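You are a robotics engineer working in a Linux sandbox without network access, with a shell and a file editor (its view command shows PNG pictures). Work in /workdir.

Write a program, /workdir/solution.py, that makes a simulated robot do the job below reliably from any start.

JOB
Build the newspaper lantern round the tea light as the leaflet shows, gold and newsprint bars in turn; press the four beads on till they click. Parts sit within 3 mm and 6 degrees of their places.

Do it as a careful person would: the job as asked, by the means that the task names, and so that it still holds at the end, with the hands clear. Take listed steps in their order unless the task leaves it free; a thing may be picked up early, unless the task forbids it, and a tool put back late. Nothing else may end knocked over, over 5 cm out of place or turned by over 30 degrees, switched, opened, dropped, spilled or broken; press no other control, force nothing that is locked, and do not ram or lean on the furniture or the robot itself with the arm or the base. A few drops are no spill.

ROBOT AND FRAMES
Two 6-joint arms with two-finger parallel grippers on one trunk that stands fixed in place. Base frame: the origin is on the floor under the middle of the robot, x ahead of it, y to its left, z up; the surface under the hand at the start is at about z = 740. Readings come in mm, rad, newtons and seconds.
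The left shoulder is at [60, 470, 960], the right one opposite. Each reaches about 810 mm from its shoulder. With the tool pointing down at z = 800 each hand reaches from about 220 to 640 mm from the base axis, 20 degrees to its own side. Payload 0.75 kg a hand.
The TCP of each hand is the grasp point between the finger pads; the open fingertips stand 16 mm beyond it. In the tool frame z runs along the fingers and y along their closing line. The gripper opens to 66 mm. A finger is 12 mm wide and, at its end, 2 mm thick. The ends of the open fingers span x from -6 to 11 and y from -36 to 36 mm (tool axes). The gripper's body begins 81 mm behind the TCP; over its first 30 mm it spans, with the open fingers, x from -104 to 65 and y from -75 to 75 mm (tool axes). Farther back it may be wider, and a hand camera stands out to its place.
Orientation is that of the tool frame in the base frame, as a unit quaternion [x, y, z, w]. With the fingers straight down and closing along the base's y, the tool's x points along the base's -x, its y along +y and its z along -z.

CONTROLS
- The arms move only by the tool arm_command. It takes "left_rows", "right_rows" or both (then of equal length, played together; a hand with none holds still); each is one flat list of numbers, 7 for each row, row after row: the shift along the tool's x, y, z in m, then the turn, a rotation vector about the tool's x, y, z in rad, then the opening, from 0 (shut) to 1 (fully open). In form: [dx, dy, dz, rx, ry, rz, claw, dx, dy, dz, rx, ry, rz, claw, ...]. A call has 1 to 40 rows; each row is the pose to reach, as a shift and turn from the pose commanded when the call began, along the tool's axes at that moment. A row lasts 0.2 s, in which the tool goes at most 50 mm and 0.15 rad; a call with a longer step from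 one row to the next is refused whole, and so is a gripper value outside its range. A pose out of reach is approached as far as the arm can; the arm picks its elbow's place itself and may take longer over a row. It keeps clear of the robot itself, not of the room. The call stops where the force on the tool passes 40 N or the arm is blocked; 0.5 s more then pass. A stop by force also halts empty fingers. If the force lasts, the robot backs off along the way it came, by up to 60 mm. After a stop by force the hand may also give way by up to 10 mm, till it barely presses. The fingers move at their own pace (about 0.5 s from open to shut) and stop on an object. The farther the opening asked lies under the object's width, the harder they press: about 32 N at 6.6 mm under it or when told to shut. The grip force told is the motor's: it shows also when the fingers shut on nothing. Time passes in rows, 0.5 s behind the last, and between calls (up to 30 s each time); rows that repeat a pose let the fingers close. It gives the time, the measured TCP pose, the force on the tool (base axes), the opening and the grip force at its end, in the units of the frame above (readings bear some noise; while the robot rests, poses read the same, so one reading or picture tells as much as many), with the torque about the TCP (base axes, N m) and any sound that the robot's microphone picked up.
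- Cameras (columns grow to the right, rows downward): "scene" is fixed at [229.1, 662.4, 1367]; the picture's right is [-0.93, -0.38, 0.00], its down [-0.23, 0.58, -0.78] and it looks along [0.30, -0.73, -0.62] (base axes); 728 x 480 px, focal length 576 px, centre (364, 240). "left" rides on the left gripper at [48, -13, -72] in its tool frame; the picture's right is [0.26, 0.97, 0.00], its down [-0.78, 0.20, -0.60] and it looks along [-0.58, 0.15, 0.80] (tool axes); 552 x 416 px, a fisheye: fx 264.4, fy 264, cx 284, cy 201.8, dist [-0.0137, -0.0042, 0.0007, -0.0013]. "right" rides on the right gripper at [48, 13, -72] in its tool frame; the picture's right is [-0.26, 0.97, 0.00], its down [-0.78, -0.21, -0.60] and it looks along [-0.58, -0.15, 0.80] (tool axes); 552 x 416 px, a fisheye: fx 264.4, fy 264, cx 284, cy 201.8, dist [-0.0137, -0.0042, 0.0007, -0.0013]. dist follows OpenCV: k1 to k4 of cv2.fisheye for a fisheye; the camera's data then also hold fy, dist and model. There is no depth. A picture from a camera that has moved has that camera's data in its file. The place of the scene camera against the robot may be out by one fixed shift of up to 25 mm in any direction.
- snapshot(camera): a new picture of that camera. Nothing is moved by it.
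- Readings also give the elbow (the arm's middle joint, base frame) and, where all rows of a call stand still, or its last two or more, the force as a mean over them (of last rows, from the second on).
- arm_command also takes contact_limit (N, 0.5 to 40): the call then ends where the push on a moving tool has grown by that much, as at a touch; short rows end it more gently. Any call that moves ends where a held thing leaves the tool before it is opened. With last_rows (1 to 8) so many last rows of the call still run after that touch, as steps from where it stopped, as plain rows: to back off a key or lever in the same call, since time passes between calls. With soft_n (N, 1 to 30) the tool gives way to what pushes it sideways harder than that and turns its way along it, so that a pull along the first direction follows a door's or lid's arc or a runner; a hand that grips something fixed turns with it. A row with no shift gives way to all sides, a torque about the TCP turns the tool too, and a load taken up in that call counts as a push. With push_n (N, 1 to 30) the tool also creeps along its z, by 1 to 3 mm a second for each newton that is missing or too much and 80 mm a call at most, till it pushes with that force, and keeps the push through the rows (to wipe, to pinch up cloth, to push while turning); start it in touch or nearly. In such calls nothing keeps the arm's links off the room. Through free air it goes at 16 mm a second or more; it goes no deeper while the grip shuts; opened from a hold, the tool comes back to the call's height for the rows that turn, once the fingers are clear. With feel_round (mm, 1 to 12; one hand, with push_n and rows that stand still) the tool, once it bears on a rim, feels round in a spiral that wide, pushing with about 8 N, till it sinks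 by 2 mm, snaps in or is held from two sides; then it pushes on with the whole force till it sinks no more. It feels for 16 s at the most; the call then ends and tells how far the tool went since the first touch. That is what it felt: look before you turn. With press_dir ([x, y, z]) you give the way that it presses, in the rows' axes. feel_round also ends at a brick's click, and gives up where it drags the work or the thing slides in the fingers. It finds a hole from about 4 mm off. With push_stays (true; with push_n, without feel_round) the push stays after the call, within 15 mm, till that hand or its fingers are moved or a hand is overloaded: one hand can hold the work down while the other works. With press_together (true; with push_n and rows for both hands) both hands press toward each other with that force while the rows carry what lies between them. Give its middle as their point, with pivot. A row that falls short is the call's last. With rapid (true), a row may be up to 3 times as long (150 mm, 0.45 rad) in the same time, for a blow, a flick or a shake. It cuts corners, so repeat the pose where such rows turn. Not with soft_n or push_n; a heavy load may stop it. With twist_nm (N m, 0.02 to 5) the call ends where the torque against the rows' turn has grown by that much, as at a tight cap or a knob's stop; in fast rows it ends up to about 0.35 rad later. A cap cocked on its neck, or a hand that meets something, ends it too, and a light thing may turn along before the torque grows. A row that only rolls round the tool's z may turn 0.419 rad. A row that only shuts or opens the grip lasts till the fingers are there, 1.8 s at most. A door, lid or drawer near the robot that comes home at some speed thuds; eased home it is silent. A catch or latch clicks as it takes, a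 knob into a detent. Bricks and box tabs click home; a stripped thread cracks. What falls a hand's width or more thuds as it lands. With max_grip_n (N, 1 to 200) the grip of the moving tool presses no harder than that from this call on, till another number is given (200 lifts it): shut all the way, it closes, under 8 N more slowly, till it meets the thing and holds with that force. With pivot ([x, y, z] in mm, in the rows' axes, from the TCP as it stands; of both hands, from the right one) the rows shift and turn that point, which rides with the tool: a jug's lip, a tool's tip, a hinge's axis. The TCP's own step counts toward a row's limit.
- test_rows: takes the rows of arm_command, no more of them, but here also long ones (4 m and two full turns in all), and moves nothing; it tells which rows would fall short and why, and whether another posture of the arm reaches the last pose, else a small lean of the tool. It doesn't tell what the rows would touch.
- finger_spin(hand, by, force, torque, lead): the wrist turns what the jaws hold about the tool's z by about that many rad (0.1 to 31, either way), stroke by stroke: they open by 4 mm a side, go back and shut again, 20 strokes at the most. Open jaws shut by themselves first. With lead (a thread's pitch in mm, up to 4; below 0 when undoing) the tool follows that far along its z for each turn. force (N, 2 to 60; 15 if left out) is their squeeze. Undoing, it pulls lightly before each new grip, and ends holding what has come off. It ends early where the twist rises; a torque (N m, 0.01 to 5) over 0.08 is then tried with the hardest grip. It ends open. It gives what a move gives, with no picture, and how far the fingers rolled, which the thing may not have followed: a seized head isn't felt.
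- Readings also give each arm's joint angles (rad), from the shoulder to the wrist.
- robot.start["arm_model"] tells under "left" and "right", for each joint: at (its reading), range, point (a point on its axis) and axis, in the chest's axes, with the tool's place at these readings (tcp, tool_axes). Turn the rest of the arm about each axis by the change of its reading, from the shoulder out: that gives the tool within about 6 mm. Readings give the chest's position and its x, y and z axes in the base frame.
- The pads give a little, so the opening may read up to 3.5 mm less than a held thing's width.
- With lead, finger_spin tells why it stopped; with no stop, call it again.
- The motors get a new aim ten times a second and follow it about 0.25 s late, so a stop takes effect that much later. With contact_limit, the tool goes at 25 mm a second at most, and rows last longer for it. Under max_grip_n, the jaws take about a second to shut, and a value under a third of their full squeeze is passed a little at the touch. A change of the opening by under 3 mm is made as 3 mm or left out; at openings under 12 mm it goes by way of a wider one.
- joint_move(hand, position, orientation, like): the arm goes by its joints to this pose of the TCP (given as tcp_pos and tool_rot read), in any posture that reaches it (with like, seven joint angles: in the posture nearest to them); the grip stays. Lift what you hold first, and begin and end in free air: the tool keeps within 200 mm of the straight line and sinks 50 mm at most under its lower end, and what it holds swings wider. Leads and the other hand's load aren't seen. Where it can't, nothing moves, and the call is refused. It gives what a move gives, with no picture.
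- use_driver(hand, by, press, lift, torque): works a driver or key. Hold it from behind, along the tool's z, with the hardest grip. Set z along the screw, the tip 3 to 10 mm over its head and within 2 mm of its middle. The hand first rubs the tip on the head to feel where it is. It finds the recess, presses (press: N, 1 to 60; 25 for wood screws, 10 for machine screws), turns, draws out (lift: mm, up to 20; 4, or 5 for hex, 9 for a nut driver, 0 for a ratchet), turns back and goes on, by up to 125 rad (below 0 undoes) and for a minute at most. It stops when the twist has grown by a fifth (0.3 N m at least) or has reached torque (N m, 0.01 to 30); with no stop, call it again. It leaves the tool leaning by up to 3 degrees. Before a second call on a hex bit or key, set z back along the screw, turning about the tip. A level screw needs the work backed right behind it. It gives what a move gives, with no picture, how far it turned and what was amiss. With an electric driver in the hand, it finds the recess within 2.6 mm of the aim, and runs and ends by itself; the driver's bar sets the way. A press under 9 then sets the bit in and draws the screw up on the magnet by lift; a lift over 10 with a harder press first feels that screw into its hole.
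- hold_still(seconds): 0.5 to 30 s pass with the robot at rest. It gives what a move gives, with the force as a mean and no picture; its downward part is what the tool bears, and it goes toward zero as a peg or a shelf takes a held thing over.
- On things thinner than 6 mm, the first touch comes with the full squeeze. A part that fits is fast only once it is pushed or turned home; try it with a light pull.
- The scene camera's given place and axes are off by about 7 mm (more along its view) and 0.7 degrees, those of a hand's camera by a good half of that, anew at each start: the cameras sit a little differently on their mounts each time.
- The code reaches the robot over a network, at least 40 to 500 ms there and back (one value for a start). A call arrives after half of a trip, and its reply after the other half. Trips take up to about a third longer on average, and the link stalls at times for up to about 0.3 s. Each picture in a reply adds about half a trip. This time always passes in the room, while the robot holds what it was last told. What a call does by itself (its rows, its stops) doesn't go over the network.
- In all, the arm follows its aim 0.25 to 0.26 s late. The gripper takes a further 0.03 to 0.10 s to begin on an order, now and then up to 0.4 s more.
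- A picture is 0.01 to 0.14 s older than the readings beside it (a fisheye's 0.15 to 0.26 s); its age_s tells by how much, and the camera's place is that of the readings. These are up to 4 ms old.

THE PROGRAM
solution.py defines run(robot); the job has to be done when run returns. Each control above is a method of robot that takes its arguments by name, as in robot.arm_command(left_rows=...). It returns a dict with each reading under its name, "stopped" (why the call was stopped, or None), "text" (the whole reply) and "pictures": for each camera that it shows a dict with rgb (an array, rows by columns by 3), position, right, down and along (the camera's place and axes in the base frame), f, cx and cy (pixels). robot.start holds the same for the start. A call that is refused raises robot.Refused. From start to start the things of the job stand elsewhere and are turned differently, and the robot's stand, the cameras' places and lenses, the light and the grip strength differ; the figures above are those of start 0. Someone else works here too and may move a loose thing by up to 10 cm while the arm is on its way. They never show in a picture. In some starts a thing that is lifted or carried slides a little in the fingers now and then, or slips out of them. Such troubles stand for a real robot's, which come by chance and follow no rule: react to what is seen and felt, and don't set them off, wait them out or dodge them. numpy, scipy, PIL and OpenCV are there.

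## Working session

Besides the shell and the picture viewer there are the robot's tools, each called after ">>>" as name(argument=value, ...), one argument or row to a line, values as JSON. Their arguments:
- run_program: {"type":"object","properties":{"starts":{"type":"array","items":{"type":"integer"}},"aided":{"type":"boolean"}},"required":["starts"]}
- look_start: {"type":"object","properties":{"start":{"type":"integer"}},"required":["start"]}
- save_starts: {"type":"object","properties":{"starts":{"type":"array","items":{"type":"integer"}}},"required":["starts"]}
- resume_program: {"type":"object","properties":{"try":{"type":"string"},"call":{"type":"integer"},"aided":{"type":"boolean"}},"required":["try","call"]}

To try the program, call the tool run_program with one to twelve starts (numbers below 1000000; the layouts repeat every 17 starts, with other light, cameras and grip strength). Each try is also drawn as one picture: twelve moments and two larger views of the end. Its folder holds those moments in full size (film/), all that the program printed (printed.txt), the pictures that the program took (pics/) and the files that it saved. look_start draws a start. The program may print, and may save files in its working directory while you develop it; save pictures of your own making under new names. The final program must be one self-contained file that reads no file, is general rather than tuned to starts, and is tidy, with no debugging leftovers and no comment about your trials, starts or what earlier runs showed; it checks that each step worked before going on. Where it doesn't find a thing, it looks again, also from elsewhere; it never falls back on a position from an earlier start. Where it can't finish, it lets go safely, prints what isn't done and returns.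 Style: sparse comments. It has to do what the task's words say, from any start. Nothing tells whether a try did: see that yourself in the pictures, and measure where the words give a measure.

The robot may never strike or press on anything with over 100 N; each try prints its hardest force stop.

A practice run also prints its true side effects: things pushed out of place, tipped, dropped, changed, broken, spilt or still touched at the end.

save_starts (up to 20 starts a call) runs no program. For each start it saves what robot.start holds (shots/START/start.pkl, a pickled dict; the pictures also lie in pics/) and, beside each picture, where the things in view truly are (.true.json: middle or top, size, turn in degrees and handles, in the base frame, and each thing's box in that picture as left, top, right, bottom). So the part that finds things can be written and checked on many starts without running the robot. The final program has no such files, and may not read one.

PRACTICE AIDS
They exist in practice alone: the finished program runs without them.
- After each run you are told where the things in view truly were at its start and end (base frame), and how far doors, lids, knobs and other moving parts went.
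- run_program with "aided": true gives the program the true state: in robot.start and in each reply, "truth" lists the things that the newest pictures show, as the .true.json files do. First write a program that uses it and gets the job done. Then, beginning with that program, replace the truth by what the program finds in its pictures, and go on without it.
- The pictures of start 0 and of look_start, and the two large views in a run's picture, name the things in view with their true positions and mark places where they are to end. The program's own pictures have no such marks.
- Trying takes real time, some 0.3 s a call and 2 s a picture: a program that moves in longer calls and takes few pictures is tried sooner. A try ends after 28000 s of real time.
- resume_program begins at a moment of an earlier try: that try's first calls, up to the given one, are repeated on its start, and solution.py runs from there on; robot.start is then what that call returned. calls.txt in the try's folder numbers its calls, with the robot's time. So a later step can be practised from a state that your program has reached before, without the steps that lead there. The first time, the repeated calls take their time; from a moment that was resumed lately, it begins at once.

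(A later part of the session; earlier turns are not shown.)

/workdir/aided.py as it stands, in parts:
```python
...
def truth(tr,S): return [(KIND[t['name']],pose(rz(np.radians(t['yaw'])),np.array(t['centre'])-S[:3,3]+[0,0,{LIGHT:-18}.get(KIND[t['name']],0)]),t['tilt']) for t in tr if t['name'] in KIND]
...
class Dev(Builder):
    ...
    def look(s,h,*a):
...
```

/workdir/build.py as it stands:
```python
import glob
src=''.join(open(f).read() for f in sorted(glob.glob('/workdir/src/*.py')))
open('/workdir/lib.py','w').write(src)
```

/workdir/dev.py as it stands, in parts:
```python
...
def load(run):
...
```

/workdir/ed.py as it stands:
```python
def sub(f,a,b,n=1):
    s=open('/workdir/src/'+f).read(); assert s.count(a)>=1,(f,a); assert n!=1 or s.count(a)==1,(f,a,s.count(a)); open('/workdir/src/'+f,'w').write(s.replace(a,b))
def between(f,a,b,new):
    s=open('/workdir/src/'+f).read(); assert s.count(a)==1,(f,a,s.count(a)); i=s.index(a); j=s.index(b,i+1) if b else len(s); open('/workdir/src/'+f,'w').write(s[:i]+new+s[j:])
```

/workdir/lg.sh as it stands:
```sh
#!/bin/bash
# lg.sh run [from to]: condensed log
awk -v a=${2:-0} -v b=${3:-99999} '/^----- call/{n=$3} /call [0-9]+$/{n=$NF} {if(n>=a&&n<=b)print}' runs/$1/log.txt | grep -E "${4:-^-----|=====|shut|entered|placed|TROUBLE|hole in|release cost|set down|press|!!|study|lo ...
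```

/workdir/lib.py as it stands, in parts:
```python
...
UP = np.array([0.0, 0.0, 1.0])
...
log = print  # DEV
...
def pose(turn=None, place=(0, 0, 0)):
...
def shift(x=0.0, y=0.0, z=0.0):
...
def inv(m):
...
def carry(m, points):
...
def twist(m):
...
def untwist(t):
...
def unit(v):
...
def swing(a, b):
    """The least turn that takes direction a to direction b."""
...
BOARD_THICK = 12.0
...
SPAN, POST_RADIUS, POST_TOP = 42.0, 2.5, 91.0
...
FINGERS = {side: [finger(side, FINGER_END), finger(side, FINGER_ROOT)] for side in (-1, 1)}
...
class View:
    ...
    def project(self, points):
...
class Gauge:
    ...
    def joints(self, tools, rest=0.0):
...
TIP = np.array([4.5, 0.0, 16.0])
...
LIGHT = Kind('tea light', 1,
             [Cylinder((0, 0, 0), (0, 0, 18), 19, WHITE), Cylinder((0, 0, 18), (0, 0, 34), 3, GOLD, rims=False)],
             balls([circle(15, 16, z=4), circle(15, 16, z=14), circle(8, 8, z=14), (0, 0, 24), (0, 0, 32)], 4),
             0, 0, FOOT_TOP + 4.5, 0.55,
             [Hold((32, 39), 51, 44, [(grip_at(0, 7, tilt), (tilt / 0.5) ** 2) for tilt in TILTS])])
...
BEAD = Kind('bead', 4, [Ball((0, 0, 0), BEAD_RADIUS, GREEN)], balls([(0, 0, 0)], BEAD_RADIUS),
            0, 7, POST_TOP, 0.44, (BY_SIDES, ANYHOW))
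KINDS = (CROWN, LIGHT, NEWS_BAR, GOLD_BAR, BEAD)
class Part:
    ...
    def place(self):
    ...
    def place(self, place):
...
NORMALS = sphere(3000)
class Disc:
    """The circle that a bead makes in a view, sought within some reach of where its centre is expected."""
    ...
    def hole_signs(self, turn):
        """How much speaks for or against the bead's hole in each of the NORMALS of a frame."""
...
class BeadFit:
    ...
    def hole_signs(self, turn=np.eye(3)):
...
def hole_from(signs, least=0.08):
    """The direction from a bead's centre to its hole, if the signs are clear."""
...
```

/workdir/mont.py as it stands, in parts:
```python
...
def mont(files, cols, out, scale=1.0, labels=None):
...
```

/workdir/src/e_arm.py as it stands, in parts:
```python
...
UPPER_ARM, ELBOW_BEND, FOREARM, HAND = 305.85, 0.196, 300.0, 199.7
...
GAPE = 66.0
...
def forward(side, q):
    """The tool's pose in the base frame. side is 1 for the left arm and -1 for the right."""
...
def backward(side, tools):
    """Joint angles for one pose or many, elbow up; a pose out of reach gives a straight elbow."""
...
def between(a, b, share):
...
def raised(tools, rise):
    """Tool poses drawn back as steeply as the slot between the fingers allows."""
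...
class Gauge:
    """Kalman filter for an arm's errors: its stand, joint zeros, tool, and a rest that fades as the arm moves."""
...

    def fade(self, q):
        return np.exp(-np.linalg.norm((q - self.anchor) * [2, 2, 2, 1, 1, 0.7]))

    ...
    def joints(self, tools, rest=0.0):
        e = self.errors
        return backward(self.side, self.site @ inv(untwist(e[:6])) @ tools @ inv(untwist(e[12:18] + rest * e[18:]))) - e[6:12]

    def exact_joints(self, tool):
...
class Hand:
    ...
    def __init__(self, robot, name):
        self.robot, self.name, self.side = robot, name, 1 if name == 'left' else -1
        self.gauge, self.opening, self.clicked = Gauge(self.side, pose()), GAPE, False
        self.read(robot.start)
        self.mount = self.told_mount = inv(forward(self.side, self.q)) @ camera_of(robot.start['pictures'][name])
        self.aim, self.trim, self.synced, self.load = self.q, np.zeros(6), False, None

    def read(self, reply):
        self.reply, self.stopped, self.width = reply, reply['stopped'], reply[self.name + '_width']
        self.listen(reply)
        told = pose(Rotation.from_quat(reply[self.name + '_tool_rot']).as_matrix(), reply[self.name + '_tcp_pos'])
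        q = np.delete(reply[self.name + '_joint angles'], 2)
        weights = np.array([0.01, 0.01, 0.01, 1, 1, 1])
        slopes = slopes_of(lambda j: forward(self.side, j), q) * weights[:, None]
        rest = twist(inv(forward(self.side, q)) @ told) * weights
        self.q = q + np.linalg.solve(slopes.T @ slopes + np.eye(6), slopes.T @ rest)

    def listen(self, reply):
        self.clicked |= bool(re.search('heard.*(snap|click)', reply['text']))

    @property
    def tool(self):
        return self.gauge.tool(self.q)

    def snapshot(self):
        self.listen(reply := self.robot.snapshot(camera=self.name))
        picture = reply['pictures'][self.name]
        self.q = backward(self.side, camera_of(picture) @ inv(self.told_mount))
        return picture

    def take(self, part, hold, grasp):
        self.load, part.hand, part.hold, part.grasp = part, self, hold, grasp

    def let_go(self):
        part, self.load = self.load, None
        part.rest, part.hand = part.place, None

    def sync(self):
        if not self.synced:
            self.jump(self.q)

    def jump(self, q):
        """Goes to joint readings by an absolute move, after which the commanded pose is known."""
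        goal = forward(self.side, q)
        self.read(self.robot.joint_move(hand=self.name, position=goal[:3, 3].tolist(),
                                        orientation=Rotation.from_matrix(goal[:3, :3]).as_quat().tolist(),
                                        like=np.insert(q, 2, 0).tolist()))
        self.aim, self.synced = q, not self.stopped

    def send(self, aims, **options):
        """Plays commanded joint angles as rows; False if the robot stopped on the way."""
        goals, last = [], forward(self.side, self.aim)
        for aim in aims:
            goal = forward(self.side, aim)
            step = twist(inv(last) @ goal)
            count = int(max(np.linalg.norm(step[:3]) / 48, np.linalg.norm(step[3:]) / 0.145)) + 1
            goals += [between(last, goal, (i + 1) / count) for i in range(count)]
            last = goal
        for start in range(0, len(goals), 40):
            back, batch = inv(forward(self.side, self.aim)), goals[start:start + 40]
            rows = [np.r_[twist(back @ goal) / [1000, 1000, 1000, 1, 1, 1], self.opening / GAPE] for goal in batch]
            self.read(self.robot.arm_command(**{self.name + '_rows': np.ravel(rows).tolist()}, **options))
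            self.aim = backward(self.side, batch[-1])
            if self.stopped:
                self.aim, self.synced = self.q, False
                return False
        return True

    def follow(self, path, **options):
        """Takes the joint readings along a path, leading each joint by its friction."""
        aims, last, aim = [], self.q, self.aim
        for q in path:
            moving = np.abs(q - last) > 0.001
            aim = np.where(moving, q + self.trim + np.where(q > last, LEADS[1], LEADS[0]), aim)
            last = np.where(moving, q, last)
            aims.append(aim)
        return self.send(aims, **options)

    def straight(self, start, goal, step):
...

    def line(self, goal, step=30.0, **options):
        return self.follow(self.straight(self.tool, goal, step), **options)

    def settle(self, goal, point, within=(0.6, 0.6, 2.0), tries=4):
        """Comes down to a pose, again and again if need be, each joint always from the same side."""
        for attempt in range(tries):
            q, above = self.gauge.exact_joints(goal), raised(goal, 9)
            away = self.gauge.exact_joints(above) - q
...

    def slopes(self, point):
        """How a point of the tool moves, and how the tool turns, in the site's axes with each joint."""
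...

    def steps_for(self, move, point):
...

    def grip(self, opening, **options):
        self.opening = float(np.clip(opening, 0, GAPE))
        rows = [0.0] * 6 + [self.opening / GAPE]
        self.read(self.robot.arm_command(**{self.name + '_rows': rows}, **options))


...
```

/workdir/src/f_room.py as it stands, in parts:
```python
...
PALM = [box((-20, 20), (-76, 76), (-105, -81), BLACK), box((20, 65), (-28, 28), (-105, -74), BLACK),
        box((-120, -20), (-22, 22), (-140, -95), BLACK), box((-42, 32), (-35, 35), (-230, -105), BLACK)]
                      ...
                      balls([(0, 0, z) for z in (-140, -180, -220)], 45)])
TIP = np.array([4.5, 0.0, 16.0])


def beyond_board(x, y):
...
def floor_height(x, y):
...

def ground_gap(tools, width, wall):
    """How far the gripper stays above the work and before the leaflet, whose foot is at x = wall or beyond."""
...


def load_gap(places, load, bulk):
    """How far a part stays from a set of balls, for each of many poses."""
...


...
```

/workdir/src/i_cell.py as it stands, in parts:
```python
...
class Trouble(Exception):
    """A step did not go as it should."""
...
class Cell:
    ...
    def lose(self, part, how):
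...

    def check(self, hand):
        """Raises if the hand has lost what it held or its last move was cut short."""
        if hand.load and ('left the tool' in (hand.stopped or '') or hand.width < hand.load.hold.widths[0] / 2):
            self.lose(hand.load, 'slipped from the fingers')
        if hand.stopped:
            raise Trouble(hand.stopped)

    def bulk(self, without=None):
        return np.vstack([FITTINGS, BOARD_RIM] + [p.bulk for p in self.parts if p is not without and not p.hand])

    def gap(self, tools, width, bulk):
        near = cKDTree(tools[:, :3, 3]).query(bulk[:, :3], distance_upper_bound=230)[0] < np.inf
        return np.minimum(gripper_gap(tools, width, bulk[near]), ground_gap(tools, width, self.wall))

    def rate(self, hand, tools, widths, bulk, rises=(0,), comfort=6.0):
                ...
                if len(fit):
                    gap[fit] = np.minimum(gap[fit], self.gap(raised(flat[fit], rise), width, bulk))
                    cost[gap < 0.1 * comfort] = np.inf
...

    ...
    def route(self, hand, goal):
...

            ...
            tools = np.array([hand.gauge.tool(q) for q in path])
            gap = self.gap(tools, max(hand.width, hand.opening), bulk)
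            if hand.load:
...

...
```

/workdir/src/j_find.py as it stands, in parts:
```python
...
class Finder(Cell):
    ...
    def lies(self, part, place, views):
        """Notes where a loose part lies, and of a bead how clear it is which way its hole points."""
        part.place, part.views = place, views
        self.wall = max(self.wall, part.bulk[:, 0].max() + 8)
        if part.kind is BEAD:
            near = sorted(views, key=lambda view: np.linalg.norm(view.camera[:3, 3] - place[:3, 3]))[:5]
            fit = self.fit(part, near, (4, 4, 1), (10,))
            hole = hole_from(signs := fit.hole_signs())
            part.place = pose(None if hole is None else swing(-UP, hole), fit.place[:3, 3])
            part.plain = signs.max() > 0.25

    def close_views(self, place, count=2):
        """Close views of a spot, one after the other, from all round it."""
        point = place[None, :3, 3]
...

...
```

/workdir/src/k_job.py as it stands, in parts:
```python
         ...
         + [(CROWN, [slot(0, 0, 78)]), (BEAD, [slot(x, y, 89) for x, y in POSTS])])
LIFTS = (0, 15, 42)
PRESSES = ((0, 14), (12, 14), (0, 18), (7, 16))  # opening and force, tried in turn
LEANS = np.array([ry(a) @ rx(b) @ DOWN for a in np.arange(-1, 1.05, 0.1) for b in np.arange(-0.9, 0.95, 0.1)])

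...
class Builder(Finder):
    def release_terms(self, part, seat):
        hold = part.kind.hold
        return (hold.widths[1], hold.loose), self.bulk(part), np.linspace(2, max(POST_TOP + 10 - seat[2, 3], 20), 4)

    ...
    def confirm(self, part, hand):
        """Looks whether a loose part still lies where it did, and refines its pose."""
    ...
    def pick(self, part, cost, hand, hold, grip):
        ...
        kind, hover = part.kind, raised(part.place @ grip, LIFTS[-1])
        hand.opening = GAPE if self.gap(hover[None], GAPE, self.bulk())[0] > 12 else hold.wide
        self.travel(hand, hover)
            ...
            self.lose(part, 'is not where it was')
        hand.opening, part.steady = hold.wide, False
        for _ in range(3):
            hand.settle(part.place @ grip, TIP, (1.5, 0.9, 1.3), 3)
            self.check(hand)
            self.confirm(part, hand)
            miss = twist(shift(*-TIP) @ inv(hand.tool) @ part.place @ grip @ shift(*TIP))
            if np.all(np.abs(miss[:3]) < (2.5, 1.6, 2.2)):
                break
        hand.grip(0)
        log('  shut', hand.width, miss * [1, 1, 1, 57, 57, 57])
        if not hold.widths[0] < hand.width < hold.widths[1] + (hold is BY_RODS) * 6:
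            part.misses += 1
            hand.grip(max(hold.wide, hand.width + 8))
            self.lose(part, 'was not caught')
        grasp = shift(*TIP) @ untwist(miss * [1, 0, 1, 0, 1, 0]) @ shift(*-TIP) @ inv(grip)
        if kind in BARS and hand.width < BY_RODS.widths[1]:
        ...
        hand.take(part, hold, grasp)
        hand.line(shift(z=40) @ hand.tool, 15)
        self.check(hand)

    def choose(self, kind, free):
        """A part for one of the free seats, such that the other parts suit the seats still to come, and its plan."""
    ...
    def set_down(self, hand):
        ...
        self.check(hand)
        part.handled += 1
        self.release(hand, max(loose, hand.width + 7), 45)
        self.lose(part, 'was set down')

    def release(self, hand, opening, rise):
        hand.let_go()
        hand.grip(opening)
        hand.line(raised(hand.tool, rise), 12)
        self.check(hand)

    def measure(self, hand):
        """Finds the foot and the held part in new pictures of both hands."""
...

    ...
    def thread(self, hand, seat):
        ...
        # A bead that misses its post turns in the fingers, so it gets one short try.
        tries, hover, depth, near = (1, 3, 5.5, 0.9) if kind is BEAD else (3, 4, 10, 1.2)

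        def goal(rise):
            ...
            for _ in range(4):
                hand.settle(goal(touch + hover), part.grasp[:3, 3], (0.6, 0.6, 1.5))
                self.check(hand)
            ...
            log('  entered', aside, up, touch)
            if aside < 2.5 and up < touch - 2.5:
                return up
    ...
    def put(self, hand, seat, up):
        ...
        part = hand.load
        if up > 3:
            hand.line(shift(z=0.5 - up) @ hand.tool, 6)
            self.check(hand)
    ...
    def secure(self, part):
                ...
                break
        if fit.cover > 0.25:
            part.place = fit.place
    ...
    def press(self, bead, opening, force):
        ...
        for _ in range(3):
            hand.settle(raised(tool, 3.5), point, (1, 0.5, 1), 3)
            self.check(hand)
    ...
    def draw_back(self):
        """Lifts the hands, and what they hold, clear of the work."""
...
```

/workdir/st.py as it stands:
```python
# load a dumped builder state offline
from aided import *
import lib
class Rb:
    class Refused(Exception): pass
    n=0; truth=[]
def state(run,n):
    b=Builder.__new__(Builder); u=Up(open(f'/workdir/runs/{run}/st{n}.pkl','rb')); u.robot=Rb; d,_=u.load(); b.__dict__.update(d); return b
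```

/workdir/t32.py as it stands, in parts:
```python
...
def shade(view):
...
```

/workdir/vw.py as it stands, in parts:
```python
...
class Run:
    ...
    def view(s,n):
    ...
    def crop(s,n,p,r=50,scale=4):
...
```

```bash
cd /workdir; cat > t44.py <<'E'
from vw import *
import sys
R=Run(sys.argv[1]); ims=[]
for n in map(int,sys.argv[2:]):
    v=R.view(n); b=v.b
    T=[p for k,p,t in truth(b['truth'],b['S']) if k is BEAD]
    held=[p for k,p,h in b['parts'] if h]
    ref=held[0][:3,3] if held else v.camera[:3,3]+170*v.camera[:3,2]
    p=min(T,key=lambda p:np.linalg.norm(p[:3,3]-ref))[:3,3]
    im=R.crop(n,p,32,5); cv2.putText(im,str(n),(4,16),0,0.6,(0,255,255),1); ims.append(im)
mont(ims,4,'v/a.png',1)
E
python t44.py 025_start11 745 748 751 754 783 786 789 792 691 694 697 700 670 674 630 634
```

```text
(no output)
```

View /workdir/v/a.png

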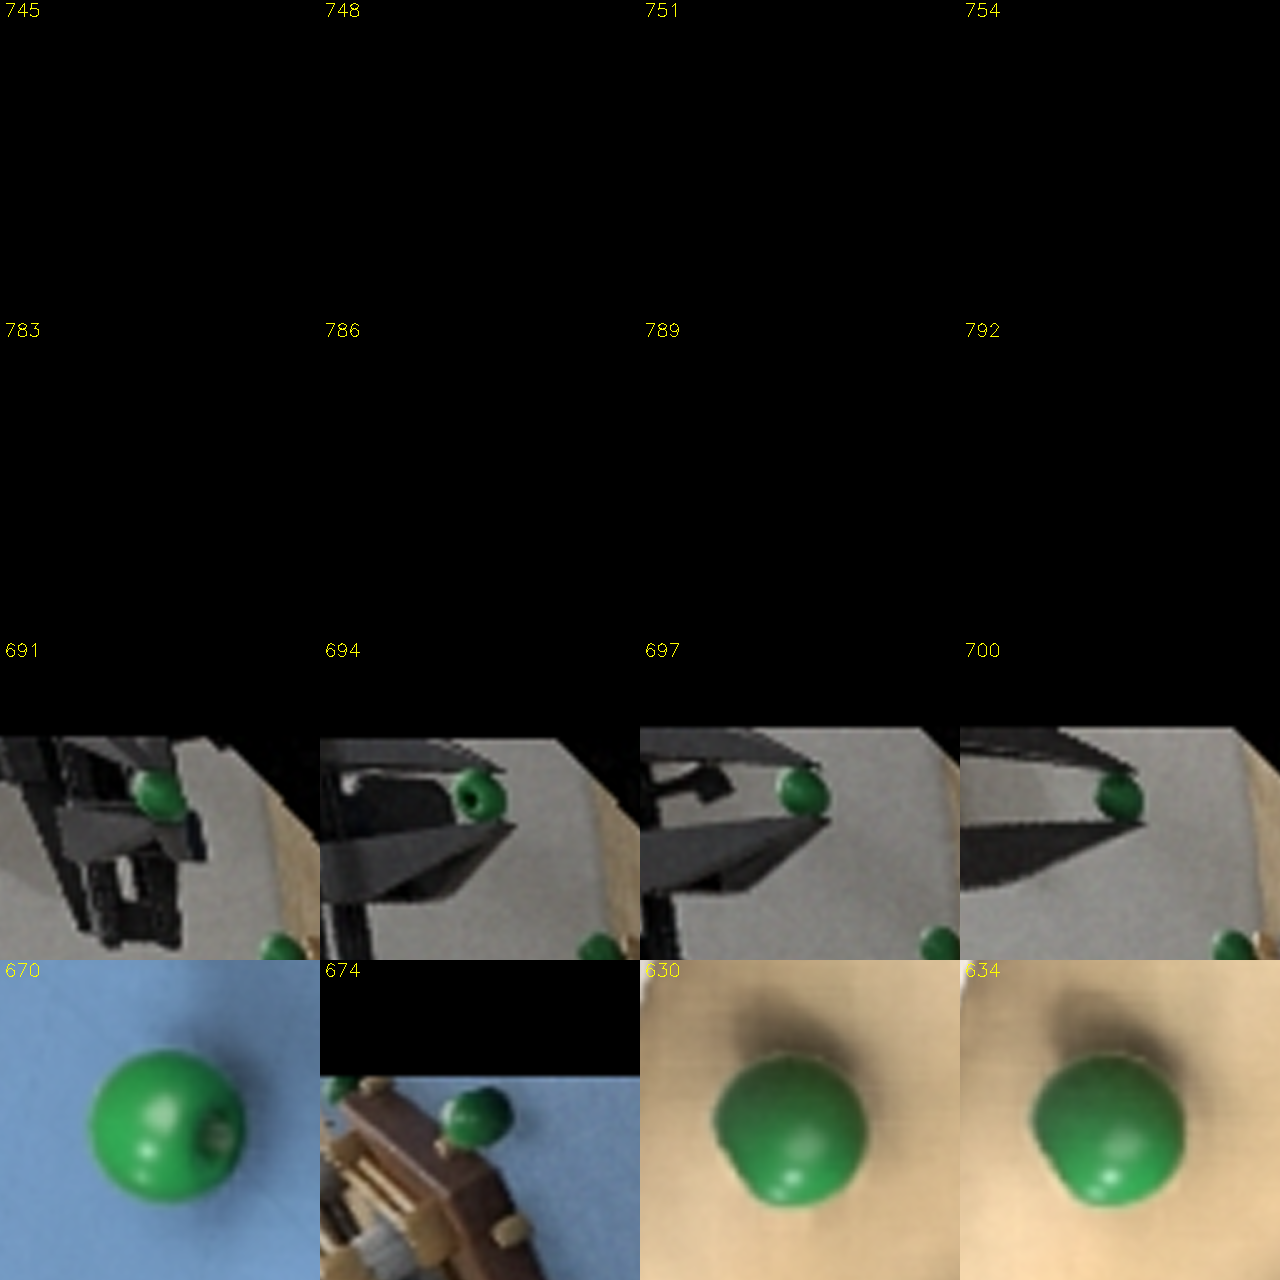

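```bash
cd /workdir; cat > t45.py <<'E'
from vw import *
import sys
R=Run('025_start11'); v=R.view(670); c=np.array([-95.2,95.5,9.2])
d=Disc(v,v.blockers,c,10); s=d.hole_signs(np.eye(3)); k=np.argsort(-s)[:3]; print(d.cover,d.fill,d.centre,s[k],NORMALS[k], -d.ray)
x,y=v.project(c).round().astype(int)
print((v.shade[y-5:y+10,x:x+18]*10).round().astype(int))
print(v.rgb[y+2,x:x+18].astype(int).T)
E
python t45.py; sed -n '/call 665/,/call 670/p' runs/025_start11/log.txt | cut -c1-120
```

```text
1.0 0.9202178 [-95.04  96.36   8.64] [-0. -0. -0.] [[ 0.02  0.89 -0.45]
 [ 0.79  0.43 -0.43]
 [-0.36  0.83 -0.43]] [-0.56 -0.58  0.59]
[[49 49 48 48 48 47 46 46 45 44 43 43 42 40 38 35 24 24]
 [49 49 49 48 48 47 46 45 44 43 42 42 42 40 39 37 24 24]
 [49 49 49 48 48 47 46 45 43 42 41 41 41 41 39 38 33 24]
 [49 49 49 48 47 47 45 44 42 41 39 40 40 41 40 38 36 24]
 [49 49 49 48 47 46 45 43 41 40 40 39 40 41 41 39 37 24]
 [49 49 49 48 47 46 44 42 40 40 40 40 41 41 41 39 37 24]
 [50 49 49 48 47 45 43 41 40 41 41 42 42 42 41 39 37 24]
 [50 49 48 48 47 45 43 41 40 40 40 41 42 42 41 39 37 24]
 [49 49 49 48 47 45 42 41 40 41 41 41 42 42 41 39 37 24]
 [49 49 49 48 47 45 42 41 41 41 41 42 42 43 41 39 35 24]
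 [50 49 49 48 47 45 43 41 41 42 42 42 43 42 40 39 33 24]
 [50 49 49 48 47 45 43 41 41 41 42 43 43 41 39 38 28 24]
 [50 49 49 48 47 46 44 43 42 42 43 43 43 41 39 37 24 24]
 [50 49 49 49 48 46 45 44 44 44 44 44 43 40 38 31 24 24]
 [50 50 49 49 48 47 46 45 45 45 45 44 42 40 37 24 24 24]]
[[ 99  79  58  43  35  26  21  23  29  40  48  53  51  39  22  15  43  64]
 [175 160 143 130 118  97  77  64  63  69  75  81  84  80  67  57  75  90]
 [117 101  82  69  62  51  42  37  39  48  56  61  61  54  42  43  79 107]]
      [-94.68  95.02   8.41] TRUE [-94.  96.   9.] yaw -90 tilt 79 call 665
  hole 0.0 [0.91 0.2  0.35]
  lies bead [-94.68  95.02   8.41] yaw 0 tilt 0 TRUE [-94.  96.   9.] yaw -90 tilt 79
----- call 665 sim 1189 real 2010
  vantage left 0.8 [ 0.67  0.69  1.51  0.77  0.92 -1.77]
  look left [-0.01  0.   -0.02 -0.06 -0.   -0.  ] 0.98 103
  vantage right 1.38 [ 1.32  0.69  1.75 -1.54  0.7   0.42]
  look right [-0.34  0.61 -0.18 -0.13 -0.09 -0.09] 0.98 157
  study bead 0.58 [-94.68  99.22   7.     0.     0.     0.  ]
  fit bead [ 0.27 -1.95  2.12  0.    0.    0.  ] 0.92 64
      [-95.21  95.58   9.12] TRUE [-94.  96.   9.] yaw -90 tilt 79 call 670
```

```bash
cd /workdir; grep -h "left the tool" runs/02[45]*/log.txt | cut -c1-200; for r in 13 8 11; do awk '/placed/{buf=""} {buf=buf"\n"$0} /press after/{print buf}' runs/025_start$r/log.txt | grep -v '^ *fit\|^$' | sed 's/  */ /g' | cut -c1-120; done
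```

```text
  !! 363 arm_command stopped in row 7 (right hand): the held thing left the tool; the commanded pose is now the measured one []
  !! 364 arm_command stopped in row 1 (right hand): the held thing left the tool; the commanded pose is now the measured one []
TROUBLE stopped in row 1 (right hand): the held thing left the tool; the commanded pose is now the measured one
  !! 1051 arm_command stopped in row 1 (right hand): the held thing left the tool; the commanded pose is now the measured one ['heard: thud, thud']
TROUBLE stopped in row 1 (right hand): the held thing left the tool; the commanded pose is now the measured one
 placed 0.46 3.03
 look right [ 0.74 0.52 -1.55 0.37 0.03 0.44] 0.95 198
 settle [-0.74 -0.58 0.08]
 settle [1.14 0.86 1.89]
 settle [ 0.39 -0.73 -0.14]
 look right [-0.22 0.24 1.37 -0.11 -0.04 -0.25] 0.86 142
 [-42.28 -42.38 91.87] TRUE [-42. -41. 92.] yaw -136 tilt 0 call 695
 centred -1.96 [-0.38 -1.96 0.4 ] [-0.48 -2.39 1.67]
 settle [ 0.02 -1.03 -0.36]
 settle [1.5 1.83 0.12]
 settle [-2.37 -1.39 -1.66]
 look right [-0.01 -0.08 -0.35 0.05 0.04 -0.08] 0.89 134
 [-42.37 -42.38 91.83] TRUE [-42. -41. 92.] yaw -136 tilt 0 call 699
 centred -3.0 [ 0.94 -4.44 1.07] [ 0.9 -4.93 2.3 ]
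 settle [0. 0.81 0.2 ]
 settle [-2.18 -0.52 -2.31]
 settle [ 2.03 -0.18 2.7 ]
 look right [-0.18 0.27 0.02 -0.04 -0.03 -0.09] 0.92 149
 [-41.78 -42.49 91.68] TRUE [-41. -41. 92.] yaw -136 tilt 0 call 703
 centred -0.48 [-1.11 -0.48 4.9 ] [-1.63 -0.64 5.94]
 !! 705 arm_command None ['heard: snap']
 press 0 14 right lean -0.15 True [ 1.21 -1.06 -0.1 ]
 press after TRUE [-42. -41. 91.] yaw -136 tilt 0
 placed 0.32 2.4
 look right [ 0.02 -0.06 -0.16 -0.09 -0.03 -0.04] 0.95 162
 settle [ 0.88 -0.57 0.31]
 settle [0.73 0.74 1.32]
 settle [0.35 0.47 1.5 ]
 look right [ 0.03 -0.33 0.09 -0.03 -0.04 0. ] 0.94 133
 [-42.52 -42.07 91.18] TRUE [-42. -41. 92.] yaw -88 tilt 0 call 546
 centred -0.67 [-0.19 -0.67 4.34] [-0.42 -0.27 4.84]
 !! 548 arm_command None ['heard: snap']
 press 0 14 right lean 0.0 True [-0.33 -0.28 0.4 ]
 press after TRUE [-42. -41. 91.] yaw -88 tilt 0
 placed 0.8 2.07
 look right [-0.36 -0.08 -0.34 -0.13 0.03 -0.04] 0.93 165
 settle [ 0.37 -1.42 -0.77]
 settle [-0.84 0.78 0.42]
 settle [0.06 0.04 0.32]
 look right [ 0.28 0.1 -0.12 -0.03 0. -0.02] 0.89 138
 [ 42.79 -42.41 91.15] TRUE [ 42. -41. 92.] yaw 31 tilt 0 call 689
 centred 0.03 [-1.67 0.03 3.32] [-0.85 -0.24 3.69]
 !! 691 arm_command None ['heard: snap']
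 press 12 14 right lean 0.25 True [0.6 0.37 0.24]
 press after TRUE [ 43. -41. 91.] yaw 29 tilt 0
 placed 0.67 3.31
 look right [ 0.28 -0.29 -0.07 -0.11 0.06 -0.25] 0.97 159
 settle [0.83 0.26 1.35]
 settle [ 0.37 -0.81 0.38]
 look right [ 0.04 -0.5 -0.16 -0.01 -0.06 0.04] 0.96 113
 [-42.75 -41.67 92.23] TRUE [-41. -42. 92.] yaw -86 tilt 0 call 622
 centred 0.38 [2.02 0.38 2.43] [1.38 0.54 4. ]
 !! 624 arm_command None ['heard: snap']
 press 0 14 right lean 0.0 True [-1.09 -0.38 0.29]
 press after TRUE [-42. -42. 91.] yaw -86 tilt 0
```

```bash
cd /workdir; cp -r src old/s3; cat > e1.py <<'E'
from ed import *
# stops
sub('e_arm.py',"""        self.gauge, self.opening, self.clicked = Gauge(self.side, pose()), GAPE, False
        self.read(robot.start)
""","""        self.gauge, self.opening, self.clicked = Gauge(self.side, pose()), GAPE, False
        self.read(robot.start)
""")
sub('e_arm.py',"""        self.reply, self.stopped, self.width = reply, reply['stopped'], reply[self.name + '_width']
""","""        self.stopped = reply['stopped'] or ('the arm fell short' if 'out of reach' in reply['text'] else None)
        self.width = reply[self.name + '_width']
""")
sub('e_arm.py',"""slopes.T @ rest)

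    def listen""","""slopes.T @ rest)
        if self.stopped:
            self.aim, self.synced = self.q, False

    def listen""")
sub('e_arm.py',"""            self.jump(self.q)
""","""            self.jump(self.aim)
""")
sub('e_arm.py',"""        goal = forward(self.side, q)
        self.read(self.robot.joint_move(""","""        goal, self.aim, self.synced = forward(self.side, q), q, True
        self.read(self.robot.joint_move(""")
sub('e_arm.py',"""        self.aim, self.synced = q, not self.stopped
""","")
sub('e_arm.py',"""            self.read(self.robot.arm_command(**{self.name + '_rows': np.ravel(rows).tolist()}, **options))
            self.aim = backward(self.side, batch[-1])
            if self.stopped:
                self.aim, self.synced = self.q, False
                return False
""","""            self.aim = backward(self.side, batch[-1])
            self.read(self.robot.arm_command(**{self.name + '_rows': np.ravel(rows).tolist()}))
            if self.stopped:
                return False
""")
sub('e_arm.py',"def send(self, aims, **options)","def send(self, aims)")
sub('e_arm.py',"def follow(self, path, **options)","def follow(self, path)")
sub('e_arm.py',"self.send(aims, **options)","self.send(aims)")
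sub('e_arm.py',"""    def line(self, goal, step=30.0, **options):
        return self.follow(self.straight(self.tool, goal, step), **options)
""","""    def line(self, goal, step):
        self.follow(self.straight(self.tool, goal, step))
""")
between('e_arm.py',"    def settle(","    def slopes(self",'''    def settle(self, goal, point, within, tries=4):
        """Comes down to a pose, again and again if need be, each joint always from the same side.

        If something holds the tool up, it stays just above that, and tells how far above the pose.
        """
        level, high, sunk, rise = unit(goal[:3, 1] * [1, 1, 0]), np.inf, 0.0, 0.0
        for attempt in range(tries + 1):
            if attempt == tries and not rise:
                break
            q, above = self.gauge.exact_joints(goal), raised(goal, 9)
            away = self.gauge.exact_joints(above) - q
            away = np.where(away < 0, -1, 1) * np.maximum(np.abs(away), [0.004, 0.012, 0.01, 0.008, 0.008, 0.008])
            away[1] = -abs(away[1])
            if not self.follow(self.straight(self.tool, above, 15)[:-1] + [q + away * s for s in (1, 1, 0.75, 0.5, 0.25, 0)]):
                break
            miss = carry(self.tool, point) - carry(goal, point)
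            log('    settle', miss)
            step = -np.clip(miss, -4, 4) * (0.8 if attempt == 0 else 0.5)
            if miss[2] > max(within[2], high - 0.25) and not rise:
                rise, step[2], goal = miss[2] + 0.4, -sunk, shift(z=miss[2] + 0.4) @ goal
                log('    held up', rise)
            self.trim += self.steps_for(step, point)
            high, sunk = miss[2] if miss[2] > within[2] else np.inf, sunk + step[2]
            if np.all(np.abs([miss @ np.cross(level, UP), miss @ level, miss[2]]) < within):
                break
        return rise

''')
sub('e_arm.py',"""    def grip(self, opening, **options):
        self.opening = float(np.clip(opening, 0, GAPE))
        rows = [0.0] * 6 + [self.opening / GAPE]
        self.read(self.robot.arm_command(**{self.name + '_rows': rows}, **options))
""","""    def grip(self, opening):
        self.opening = float(np.clip(opening, 0, GAPE))
        self.send([self.aim])
""")
sub('e_arm.py',"""    def fade(self, q):""","""    @property
    def base(self):
        return untwist(self.errors[:6]) @ inv(self.site)

    def fade(self, q):""")
sub('e_arm.py',"backward(self.side, self.site @ inv(untwist(e[:6])) @ tools @","backward(self.side, inv(self.base) @ tools @")
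# deck
between('f_room.py',"def ground_gap","def load_gap",'''def ground_gap(tools, width, wall, base=None):
    """How far the gripper stays from the work, from the leaflet beyond x = wall, and from the robot's own deck."""
    corners = np.vstack([hull.corners + (0, side * width / 2, 0) for side in (-1, 1) for hull in FINGERS[side]]
                        + [hull.corners for hull in PALM])
    points = corners @ tools[:, :3, :3].transpose(0, 2, 1) + tools[:, None, :3, 3]
    x, y, z = np.moveaxis(points, -1, 0)
    # Fingertips may go near the ground; the palm may not.
    allowance = np.where(corners[:, 2] > 0, 4, np.where(corners[:, 2] < -70, -4, 0))
    gap = np.minimum(z - floor_height(x, y) + allowance, (wall + 0.7 * (z + BOARD_THICK) - x) * 0.8)
    if base is not None:
        gap = np.minimum(gap, (carry(inv(base), points) - DECK_CORNER).max(2))
    return gap.min(1)


''')
sub('f_room.py',"TIP = np.array([4.5, 0.0, 16.0])\n","TIP = np.array([4.5, 0.0, 16.0])\nDECK_CORNER = (200, np.inf, 855)\n")
sub('i_cell.py',"def gap(self, tools, width, bulk):","def gap(self, hand, tools, width, bulk):")
sub('i_cell.py',"ground_gap(tools, width, self.wall))","ground_gap(tools, width, self.wall, hand.gauge.base))")
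sub('i_cell.py',"self.gap(raised(","self.gap(hand, raised(")
sub('i_cell.py',"self.gap(tools, max(","self.gap(hand, tools, max(")
sub('k_job.py',"self.gap(hover[None]","self.gap(hand, hover[None]")
# slip over the seat
between('i_cell.py',"    def check(self","    def bulk(self",'''    def check(self, hand):
        """Raises if the hand has lost what it held or its last move was cut short."""
        part = hand.load
        if part and ('left the tool' in (hand.stopped or '') or hand.width < part.hold.widths[0] / 2):
            if part.goal is None or np.linalg.norm((part.place - part.goal)[:2, 3]) > 8:
                self.lose(part, 'slipped from the fingers')
            hand.leave_in(part.goal)
            hand.grip(part.hold.loose)
            raise Trouble(f'a {part.kind.name} slipped from the fingers over its place')
        if hand.stopped:
            raise Trouble(hand.stopped)

''')
sub('e_arm.py',"""        part.rest, part.hand = part.place, None
""","""        part.rest, part.hand = part.place, None

    def leave_in(self, seat):
        self.load.seat, self.load.giver, self.load.clicked = seat, self, self.clicked
        self.let_go()
""")
E
python e1.py; python build.py; grep -n "hand.reply\|h.reply\|\.reply" *.py src/*.py | grep -v '^lib\|^x_\|^xp\|^t[0-9]\|^solution' 
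```

```text
aided.py:62:        for h in s.hands: h.reply={k:v for k,v in h.reply.items() if k!='pictures'}
e1.py:8:sub('e_arm.py',"""        self.reply, self.stopped, self.width = reply, reply['stopped'], reply[self.name + '_width']
```

```bash
cd /workdir; for r in 025_start8 025_start11 025_start13 024_start18 024_start19 024_start23 024_start25; do grep -B2 placed runs/$r/log.txt | grep fit | awk '{printf "%s:%s/%s ", substr($2,1,1),$(NF-1),$NF}'; echo; done; sed -n '/call 24 /,/call 91 /p' runs/025_start14/log.txt | grep -v '^ *look\|^ *\[' | sed 's/  */ /g' | cut -c1-110 | tail -62
```

```text
t:0.95/43 g:0.49/90 g:0.62/77 n:0.84/128 n:0.84/120 g:0.79/68 g:0.74/67 n:0.78/98 n:0.89/111 c:0.75/301 b:1.0/32 b:0.92/32 
t:0.65/29 g:0.49/56 g:0.32/40 n:0.84/126 n:0.85/136 n:0.93/134 n:0.93/134 n:0.91/113 g:0.77/68 g:0.84/65 n:0.88/115 n:0.88/135 c:0.74/249 b:0.99/32 
t:0.68/52 g:0.71/94 g:0.54/49 n:0.81/128 n:0.74/123 n:0.74/118 n:0.89/130 n:0.93/136 n:0.97/153 g:0.84/108 g:0.82/60 n:0.83/104 n:0.89/111 c:0.68/229 b:1.0/32 
n:0.95/149 n:0.97/104 b:0.96/43 b:1.0/44 b:0.98/42 
g:0.55/45 n:0.89/127 b:0.96/48 b:0.98/49 b:1.0/26 b:1.0/24 b:0.98/47 b:0.97/34 b:1.0/13 b:1.0/38 
n:0.72/106 n:0.96/13 b:1.0/41 b:1.0/41 b:0.0/0 
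n:0.98/144 n:0.2/9 n:0.74/118 n:0.8/126 n:0.8/98 b:0.0/0 b:0.0/0 
 fit tea light [-0.13 -0.72 -0.28 -2.39 0.89 0.03] 0.56 56
 fit tea light [-0.02 -0.21 -0.35 -0.16 0.3 0.03] 0.55 53
 fit tea light [-0.13 -0.7 -0.3 -2.33 0.88 0.03] 0.56 56
 fit tea light [-0.13 -0.67 -0.32 -2.19 0.85 0.03] 0.56 56
 foot [-0.04 0.01 0.01 0. 0.02 -0.02] part [-3.05 -1.8 32.59 -2.78 0.22 45.1 ]
 settle [ 0.95 -1.1 -1.17]
 settle [-0.65 -0.31 -1.72]
 settle [1.66 0.36 2.1 ]
 settle [-0.63 1.94 1.5 ]
 fit tea light [-0.03 0.02 -0.15 0.2 -0.24 -0.03] 0.71 69
 fit tea light [-0.01 0.04 -0.15 0.28 -0.3 -0.03] 0.7 71
 fit tea light [ 0. 0.07 -0.13 0.43 -0.32 -0.03] 0.72 72
 fit tea light [-0.03 0.01 -0.16 0.14 -0.26 -0.03] 0.72 70
 foot [-0.06 0. -0.03 -0. 0.03 -0.01] part [-1.9 2.04 27.47 0.43 -0.19 44.66]
 offset [2.69 9.63]
 settle [-0.5 -0.63 -0.31]
 settle [0.59 0.66 0.12]
 settle [-1.84 0.83 -1.08]
 settle [ 0.08 -0.72 -0.18]
 fit tea light [-0.01 -0.17 0.06 -0.94 0.26 0. ] 0.75 74
 foot [-0.03 -0. -0.01 -0. 0.02 -0. ] part [-1.11 -0.93 26.13 -1.19 -0.44 44.53]
 offset [1.46 8.47]
 settle [ 1.06 -0.14 -0.73]
 settle [-3. -1.66 -4.01]
 settle [0.62 0.91 1.58]
 settle [2.32 0.87 2.81]
 fit tea light [-0.12 -0.07 -0.12 -0.29 0.13 0. ] 0.69 65
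 fit tea light [-0.12 -0.08 -0.1 -0.36 0.18 0.01] 0.68 66
 fit tea light [-0.11 -0.06 -0.09 -0.26 0.13 0. ] 0.67 65
 fit tea light [-0.15 -0.12 -0.11 -0.52 0.25 0.01] 0.69 67
 foot [-0.05 0. -0.01 -0. 0.03 -0. ] part [ 1. 0.46 28.62 -0.67 -0.26 44.98]
 offset [ 1.09 10.82]
 fit tea light [ 0.11 -0.38 0.57 -1.82 0.82 0.05] 0.78 58
 foot [-0.05 0.02 -0.04 -0. 0.03 -0.01] part [-0.64 -0.89 20.29 -2.25 -0.07 44.57]
 entered 0.93 2.91 4.5
 vantage left 2.89 [ 1.21 0.5 1.8 -1.51 0.63 0.94]
 fit tea light [ 0.14 1.23 -0.38 5.43 -1.59 0.02] 0.93 72
 foot [-0.07 0.01 -0.03 0. 0.03 -0.03] part [-0.52 -1.61 42.06 3.42 -0.19 44.54]
 settle [-1.4 -0.83 -0.95]
 settle [0.42 1.01 0.67]
 settle [-0.01 -0.82 1.99]
 settle [2.35 0.03 0.11]
 fit tea light [-0.19 -0.98 0.33 -4.45 1.35 -0.01] 0.8 67
 foot [-0.04 0.01 -0. -0.01 0.02 -0.02] part [ 1.69 -1.07 26.31 -4.89 -0.77 44.95]
 offset [1.27 9.56]
 settle [-0.71 0.97 -0.78]
 settle [ 0.91 -2.02 1.27]
 settle [-0.37 1.68 0.51]
 settle [-0.75 1.59 -0.87]
 fit tea light [ 0.36 0.99 0. 4.44 -1.35 0.02] 0.89 69
 foot [-0.03 0. -0.02 -0. 0.02 -0. ] part [-2.39 2.4 24.87 4.63 0.32 44.71]
 offset [2.57 8.07]
 settle [-1.38 -2.98 -1.84]
 settle [0.82 0.83 2.02]
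 settle [ 0.39 0.2 -0.37]
 fit tea light [-0.11 -0.24 -0.16 -1.24 0.28 -0.02] 0.85 67
 foot [-0.02 0.02 0.01 0. 0.02 -0.01] part [-0.82 -0.16 25.22 -1.32 -0.14 44.84]
 offset [0.92 7.55]
 fit tea light [-0.05 -0.7 0.26 -3.23 1.27 0.04] 0.94 56
 foot [-0.03 0.01 -0.03 -0. 0.03 -0.01] part [ 0.11 -1.3 17.88 -3.68 0.08 44.49]
 entered 0.69 0.84 4.5
----- call 91 sim 146 real 226
```

```bash
cd /workdir; cat > t43.py <<'E'
from st import *
import pickle,re,sys,glob
for run in sys.argv[1:]:
    n=sorted(int(re.findall(r'st(\d+)\.pkl',f)[0]) for f in glob.glob(f'runs/{run}/st*.pkl'))[-1]
    b=state(run,n); book=[e for e in pickle.load(open(f'runs/{run}/log.pkl','rb'))]
    k=0; want=None; out=[]
    for l in open(f'runs/{run}/log.txt'):
        if 'vantage' in l: want=(l.split()[1],np.array(l.split('[')[1].split(']')[0].split(),float))
        if l.startswith('  look') and k<len(book):
            e=book[k]; k+=1
            if want and want[0]==e['h']:
                i=int(e['h']=='right'); q=b.hands[i].gauge.joints(e['tools'][i])
                if np.abs(q-want[1]).max()>0.13: out.append(f"{e['n']} {e['h']} want {want[1]} got {q}")
                want=None
    print(run,len(out)); print('\n'.join(out[:3]))
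E
python t43.py 025_start8 025_start13 025_start14
```

```text
025_start8 9
742 left want [ 0.56  0.48  2.15  2.09  1.09 -2.66] got [ 0.84  0.31  2.19  0.2   1.08 -1.93]
745 left want [ 0.57  0.49  2.17  2.12  1.1  -1.89] got [ 0.85  0.23  2.27  0.    1.25 -1.2 ]
748 left want [ 0.57  0.49  2.17  2.12  1.1  -1.89] got [ 0.85  0.24  2.26 -0.    1.25 -1.2 ]
025_start13 0

025_start14 0
```

```bash
cd /workdir; cat > e2.py <<'E'
from ed import *
sub('e_arm.py',"np.ravel(rows).tolist()","np.round(rows, 7).ravel().tolist()")
between('k_job.py',"        hand.opening, part.steady = hold.wide, False\n","        log('  shut'",'''        hand.opening, part.steady = hold.wide, False
        for _ in range(3):
            part.place = shift(z=hand.settle(part.place @ grip, TIP, (1.5, 0.9, 1.3), 3)) @ part.place
            self.check(hand)
            self.confirm(part, hand)
            miss = twist(shift(*-TIP) @ inv(hand.tool) @ part.place @ grip @ shift(*TIP))
            if np.all(np.abs(miss[:3]) < (2.5, 1.6, 2.2)):
                break
        if np.abs(miss[:3]).max() > 6:
            part.misses += 1
            self.lose(part, 'could not be reached')
        hand.grip(0)
        if hand.stopped:
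            hand.grip(0)
''')
sub('k_job.py',"""        hand.line(shift(z=40) @ hand.tool, 15)
        self.check(hand)
""","""        hand.line(shift(z=40) @ hand.tool, 15)
        self.check(hand)
        self.draw_back()
""")
sub('k_job.py',"np.linspace(2, max(POST_TOP + 10 - seat[2, 3], 20), 4)","np.linspace(DROP[part.kind] + 1.3, max(POST_TOP + 10 - seat[2, 3], 20), 4)")
sub('k_job.py',"LIFTS = (0, 15, 42)\n","LIFTS = (0, 15, 42)\nDROP = {kind: 3.5 if kind is BEAD else 0.5 for kind in KINDS}  # how far above its seat a part is let go\n")
sub('k_job.py',"""        tries, hover, depth, near = (1, 3, 5.5, 0.9) if kind is BEAD else (3, 4, 10, 1.2)
""","""        tries, hover, depth, near = (1, 3, 5.5, 0.9) if kind is BEAD else (3, 4, 10, 2 if kind is LIGHT else 1.2)
""")
sub('k_job.py',"hand.settle(goal(touch + hover), part.grasp[:3, 3], (0.6, 0.6, 1.5))","hand.settle(goal(touch + hover), part.grasp[:3, 3], (0.6 * near, 0.6 * near, 1.5), 6)")
sub('k_job.py',"up < touch - 2.5:","up < touch - min(2.5, touch / 3):")
between('k_job.py',"    def release(self","    def measure(",'''    def release(self, hand, opening, rise):
        hand.grip(opening)
        hand.line(raised(hand.tool, rise), 12)
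        self.check(hand)

''')
sub('k_job.py',"""        part.handled += 1
        self.release(""","""        part.handled += 1
        hand.let_go()
        self.release(""")
between('k_job.py',"        if up > 3:\n","        if fit.cover > 0.25:",'''        if up > DROP[part.kind] + 2.5:
            hand.line(shift(z=DROP[part.kind] - up) @ hand.tool, 6)
            self.check(hand)
        hand.leave_in(seat)
        self.release(hand, part.kind.hold.loose, POST_TOP + 14 + part.kind.under - seat[2, 3])

    def secure(self, part):
        """Looks whether a part that was let go sits in its seat, and pushes it home if need be."""
        hand, seat, kind = part.giver, self.foot @ part.seat, part.kind
        level = min(seat @ kind.turns, key=lambda place: np.abs(place - part.place)[:3, :3].sum())
        rises = np.arange(0, np.clip((part.place - seat)[2, 3] + 2, 1, POST_TOP + 5 - seat[2, 3]), 7)
        for closer in (False, True):
            views, fits = list(self.close_views(seat)) if closer else [self.look(h) for h in self.hands], []
            for rise in rises:
                part.place = shift(z=rise) @ level
                fits.append(self.fit(part, views, (1.5, 1.5, 4, 0.03, 0.06, 0.03), (10, 4, 4)))
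            fit = max(fits, key=lambda fit: fit.cover * fit.count)
            if fit.cover > 0.4 and fit.count > (8 if kind is BEAD else 20):
                break
''')
sub('k_job.py',"hand.settle(raised(tool, 3.5), point, (1, 0.5, 1), 3)","hand.settle(raised(tool, 4.5), point, (1, 0.5, 1.3), 5)")
# keep a bead's known turn
between('j_find.py','''        """Notes where a loose part lies''',"    def close_views",'''        """Notes where a loose part lies, and of a bead how clear it is which way its hole points."""
        turn = part.place[:3, :3] if np.linalg.norm((place - part.place)[:3, 3]) < 15 else np.eye(3)
        part.place, part.views = place, views
        self.wall = max(self.wall, part.bulk[:, 0].max() + 8)
        if part.kind is BEAD:
            near = sorted(views, key=lambda view: np.linalg.norm(view.camera[:3, 3] - place[:3, 3]))[:5]
            fit = self.fit(part, near, (4, 4, 1), (10,))
            hole = hole_from(signs := fit.hole_signs())
            part.place = pose(turn if hole is None else swing(-UP, hole), fit.place[:3, 3])
            part.plain = signs.max() > 0.25

''')
E
python e2.py; sed -i '/h.reply=/d' aided.py; python build.py; cat > t43.py <<'E'
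from aided import *
def g(side,q):
    T=forward(side,np.array(q)); return ground_gap((shift(-1000,0,0)@T)[None],66,np.inf,shift(-1000,0,0))[0]
for s,q in ((-1,[1.42,.35,2.24,-1.58,.96,.71]),(-1,[1.47,.45,2.45,-1.86,.85,1.05]),(1,[0.56,0.48,2.15,2.09,1.09,-2.66]),(1,[0.57,0.49,2.17,2.12,1.1,-1.89]),(1,[0.79,0.63,2.1,2.5,1.14,-2.13]),(1,[0.82,0.57,2.14,2.56,1.12,1.78]),(1,[0.91,0.38,2.15,2.64,0.71,1.77]),(1,[0.71,0.57,2.01,2.15,0.97,-1.86])):
    print(q,round(g(s,q),1),forward(s,np.array(q))[:3,3],carry(forward(s,np.array(q)),(0,0,-HAND)))
E
python t43.py; ./lg.sh 025_start8 690 745 'vantage left|=====|tight'
```

```text
[1.42, 0.35, 2.24, -1.58, 0.96, 0.71] -15.3 [ 278.41 -121.52  869.12] [ 107.48 -157.55  965.87]
[1.47, 0.45, 2.45, -1.86, 0.85, 1.05] -68.7 [ 236.17 -157.17  795.2 ] [  85.75 -215.4   912.93]
[0.56, 0.48, 2.15, 2.09, 1.09, -2.66] 80.3 [368.13  95.38 899.48] [346.57 290.34 937.  ]
[0.57, 0.49, 2.17, 2.12, 1.1, -1.89] 83.8 [362.82  95.59 893.54] [340.1  290.47 930.78]
[0.79, 0.63, 2.1, 2.5, 1.14, -2.13] 50.3 [342.86  30.23 874.1 ] [302.75 225.01 892.37]
[0.82, 0.57, 2.14, 2.56, 1.12, 1.78] 19.7 [335.97  29.49 891.74] [290.27 223.22 907.93]
[0.91, 0.38, 2.15, 2.64, 0.71, 1.77] 53.6 [329.27  21.64 912.42] [267.96 202.48 970.88]
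[0.71, 0.57, 2.01, 2.15, 0.97, -1.86] 81.9 [355.56  34.17 878.97] [341.95 227.65 926.5 ]
 vantage left 0.61 [ 1.25 0.81 1.23 -0.64 0.79 1.31]
===== bead 1.2 right 0 [-94.42 -96.29 8.09 0. 0. 0. ] [ 0.86 -0.23 -2.87 -0.04 -0.3 -0.26]
 vantage left 1.55 [0.67 0.52 2.3 2.48 1.27 1.78]
 vantage left 1.95 [ 1.21 0.5 2.26 -2.34 1.05 -0.95]
 vantage left 1.76 [ 0.56 0.48 2.15 2.09 1.09 -2.66]
 vantage left 1.31 [ 0.57 0.49 2.17 2.12 1.1 -1.89]
 vantage left 1.46 [ 0.57 0.49 2.17 2.12 1.1 -1.89]
```

```bash
cd /workdir; cat dry.py | head -70
```

```text
# kinematic dry run of the planner on detected layouts
from sv import *
import sys,time,lib
from aided import flog,LOG
class R:
    class Refused(Exception): pass
class H(Hand):
    def jump(s,q): s.q=s.aim=q; s.synced=True
    def follow(s,path,**k): s.q=s.aim=path[-1]; s.stopped=None; s.width=s.expect if s.load else s.opening; return True
    def send(s,aims,**k): s.clicked=True; return True
    def grip(s,o): s.opening=o; s.width=o or s.expect
class Dry(Builder):
    def look(s,h,*a): 
        class V: camera=h.tool@h.mount
        return V
    def confirm(s,p,h): return True
    def study(s,p): p.studied=True; list(s.close_views(p.place,4 if p.kind is BEAD else 2))
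    def fit(s,b,V,*a):
        class F:
            place=b.place; cover=1; count=50
            def hole_signs(turn=np.eye(3)):
                hole=-b.place[:3,2]
                return np.exp(50*(NORMALS@(hole@turn)-1))*(unit(V[0].camera[:3,3]-b.place[:3,3])@hole>0.4)
        return F
    def measure(s,h): pass
    def pick(s,part,c,hand,hold,grip):
        hand.expect=np.mean(hold.widths) if hold is not ASKEW else 4.8+7*np.sqrt(1-grip[1,1]**2)*(abs(grip[1,1])<0.9)
        super().pick(part,c,hand,hold,grip); hand.width=hand.expect
    def secure(s,p):
        if p.kind is BEAD: s.press(p,0,14)
        p.done=True
    def survey(s):
        s.stale=False; p=s.lost.pop(); s.parts.append(p); P=p.place
        if p.kind is not BEAD: p.place=resting(p.kind,spot_of(P)[None],0)[0]
        elif P[2,2]>0.8: p.place=shift(*P[:2,3],7)
def quiet(*a):
    if (a[0]=='=====' and (a[2]>4.9 or a[4])) or (a[0]=='  release cost' and a[1]>3) or a[0] in('  set down','  tight route') or (a[0]=='TROUBLE' and 'set down' not in str(a[1])): flog(*a[:6])
for k in map(int,sys.argv[1:]):
    V,T=survey(k); r=R(); r.start=pickle.load(open(f'shots/{k}/start.pkl','rb')); S,_=pickle.load(open(rundir(k)+'/truth.pkl','rb'))
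    GOLD_BAR.clear=0.45; b=Builder(r); LOG[0]=None; b.close_views=lambda p,n=2:V; t=time.time(); b.in_vain=2; b.search(V,True); LOG[0]=sys.stdout
    print('#### layout',k,len(b.parts),[(round(np.degrees(np.arccos(p.place[2,2]))),min((x for x in T if x[0] is BEAD),key=lambda x:np.linalg.norm(x[1][:3,3]-p.place[:3,3]))[2]) for p in b.parts if p.kind is BEAD],'%.0fs'%(time.time()-t))
    b.__class__=Dry; del b.close_views; b.lost=[]
    for h in b.hands: h.__class__=H; h.gauge=Gauge(h.side,S)
    lib.log=quiet; t=time.time()
    try: b.build()
    except Trouble as e: print('GAVE UP',e)
    print('%.0fs'%(time.time()-t)); lib.log=flog
```

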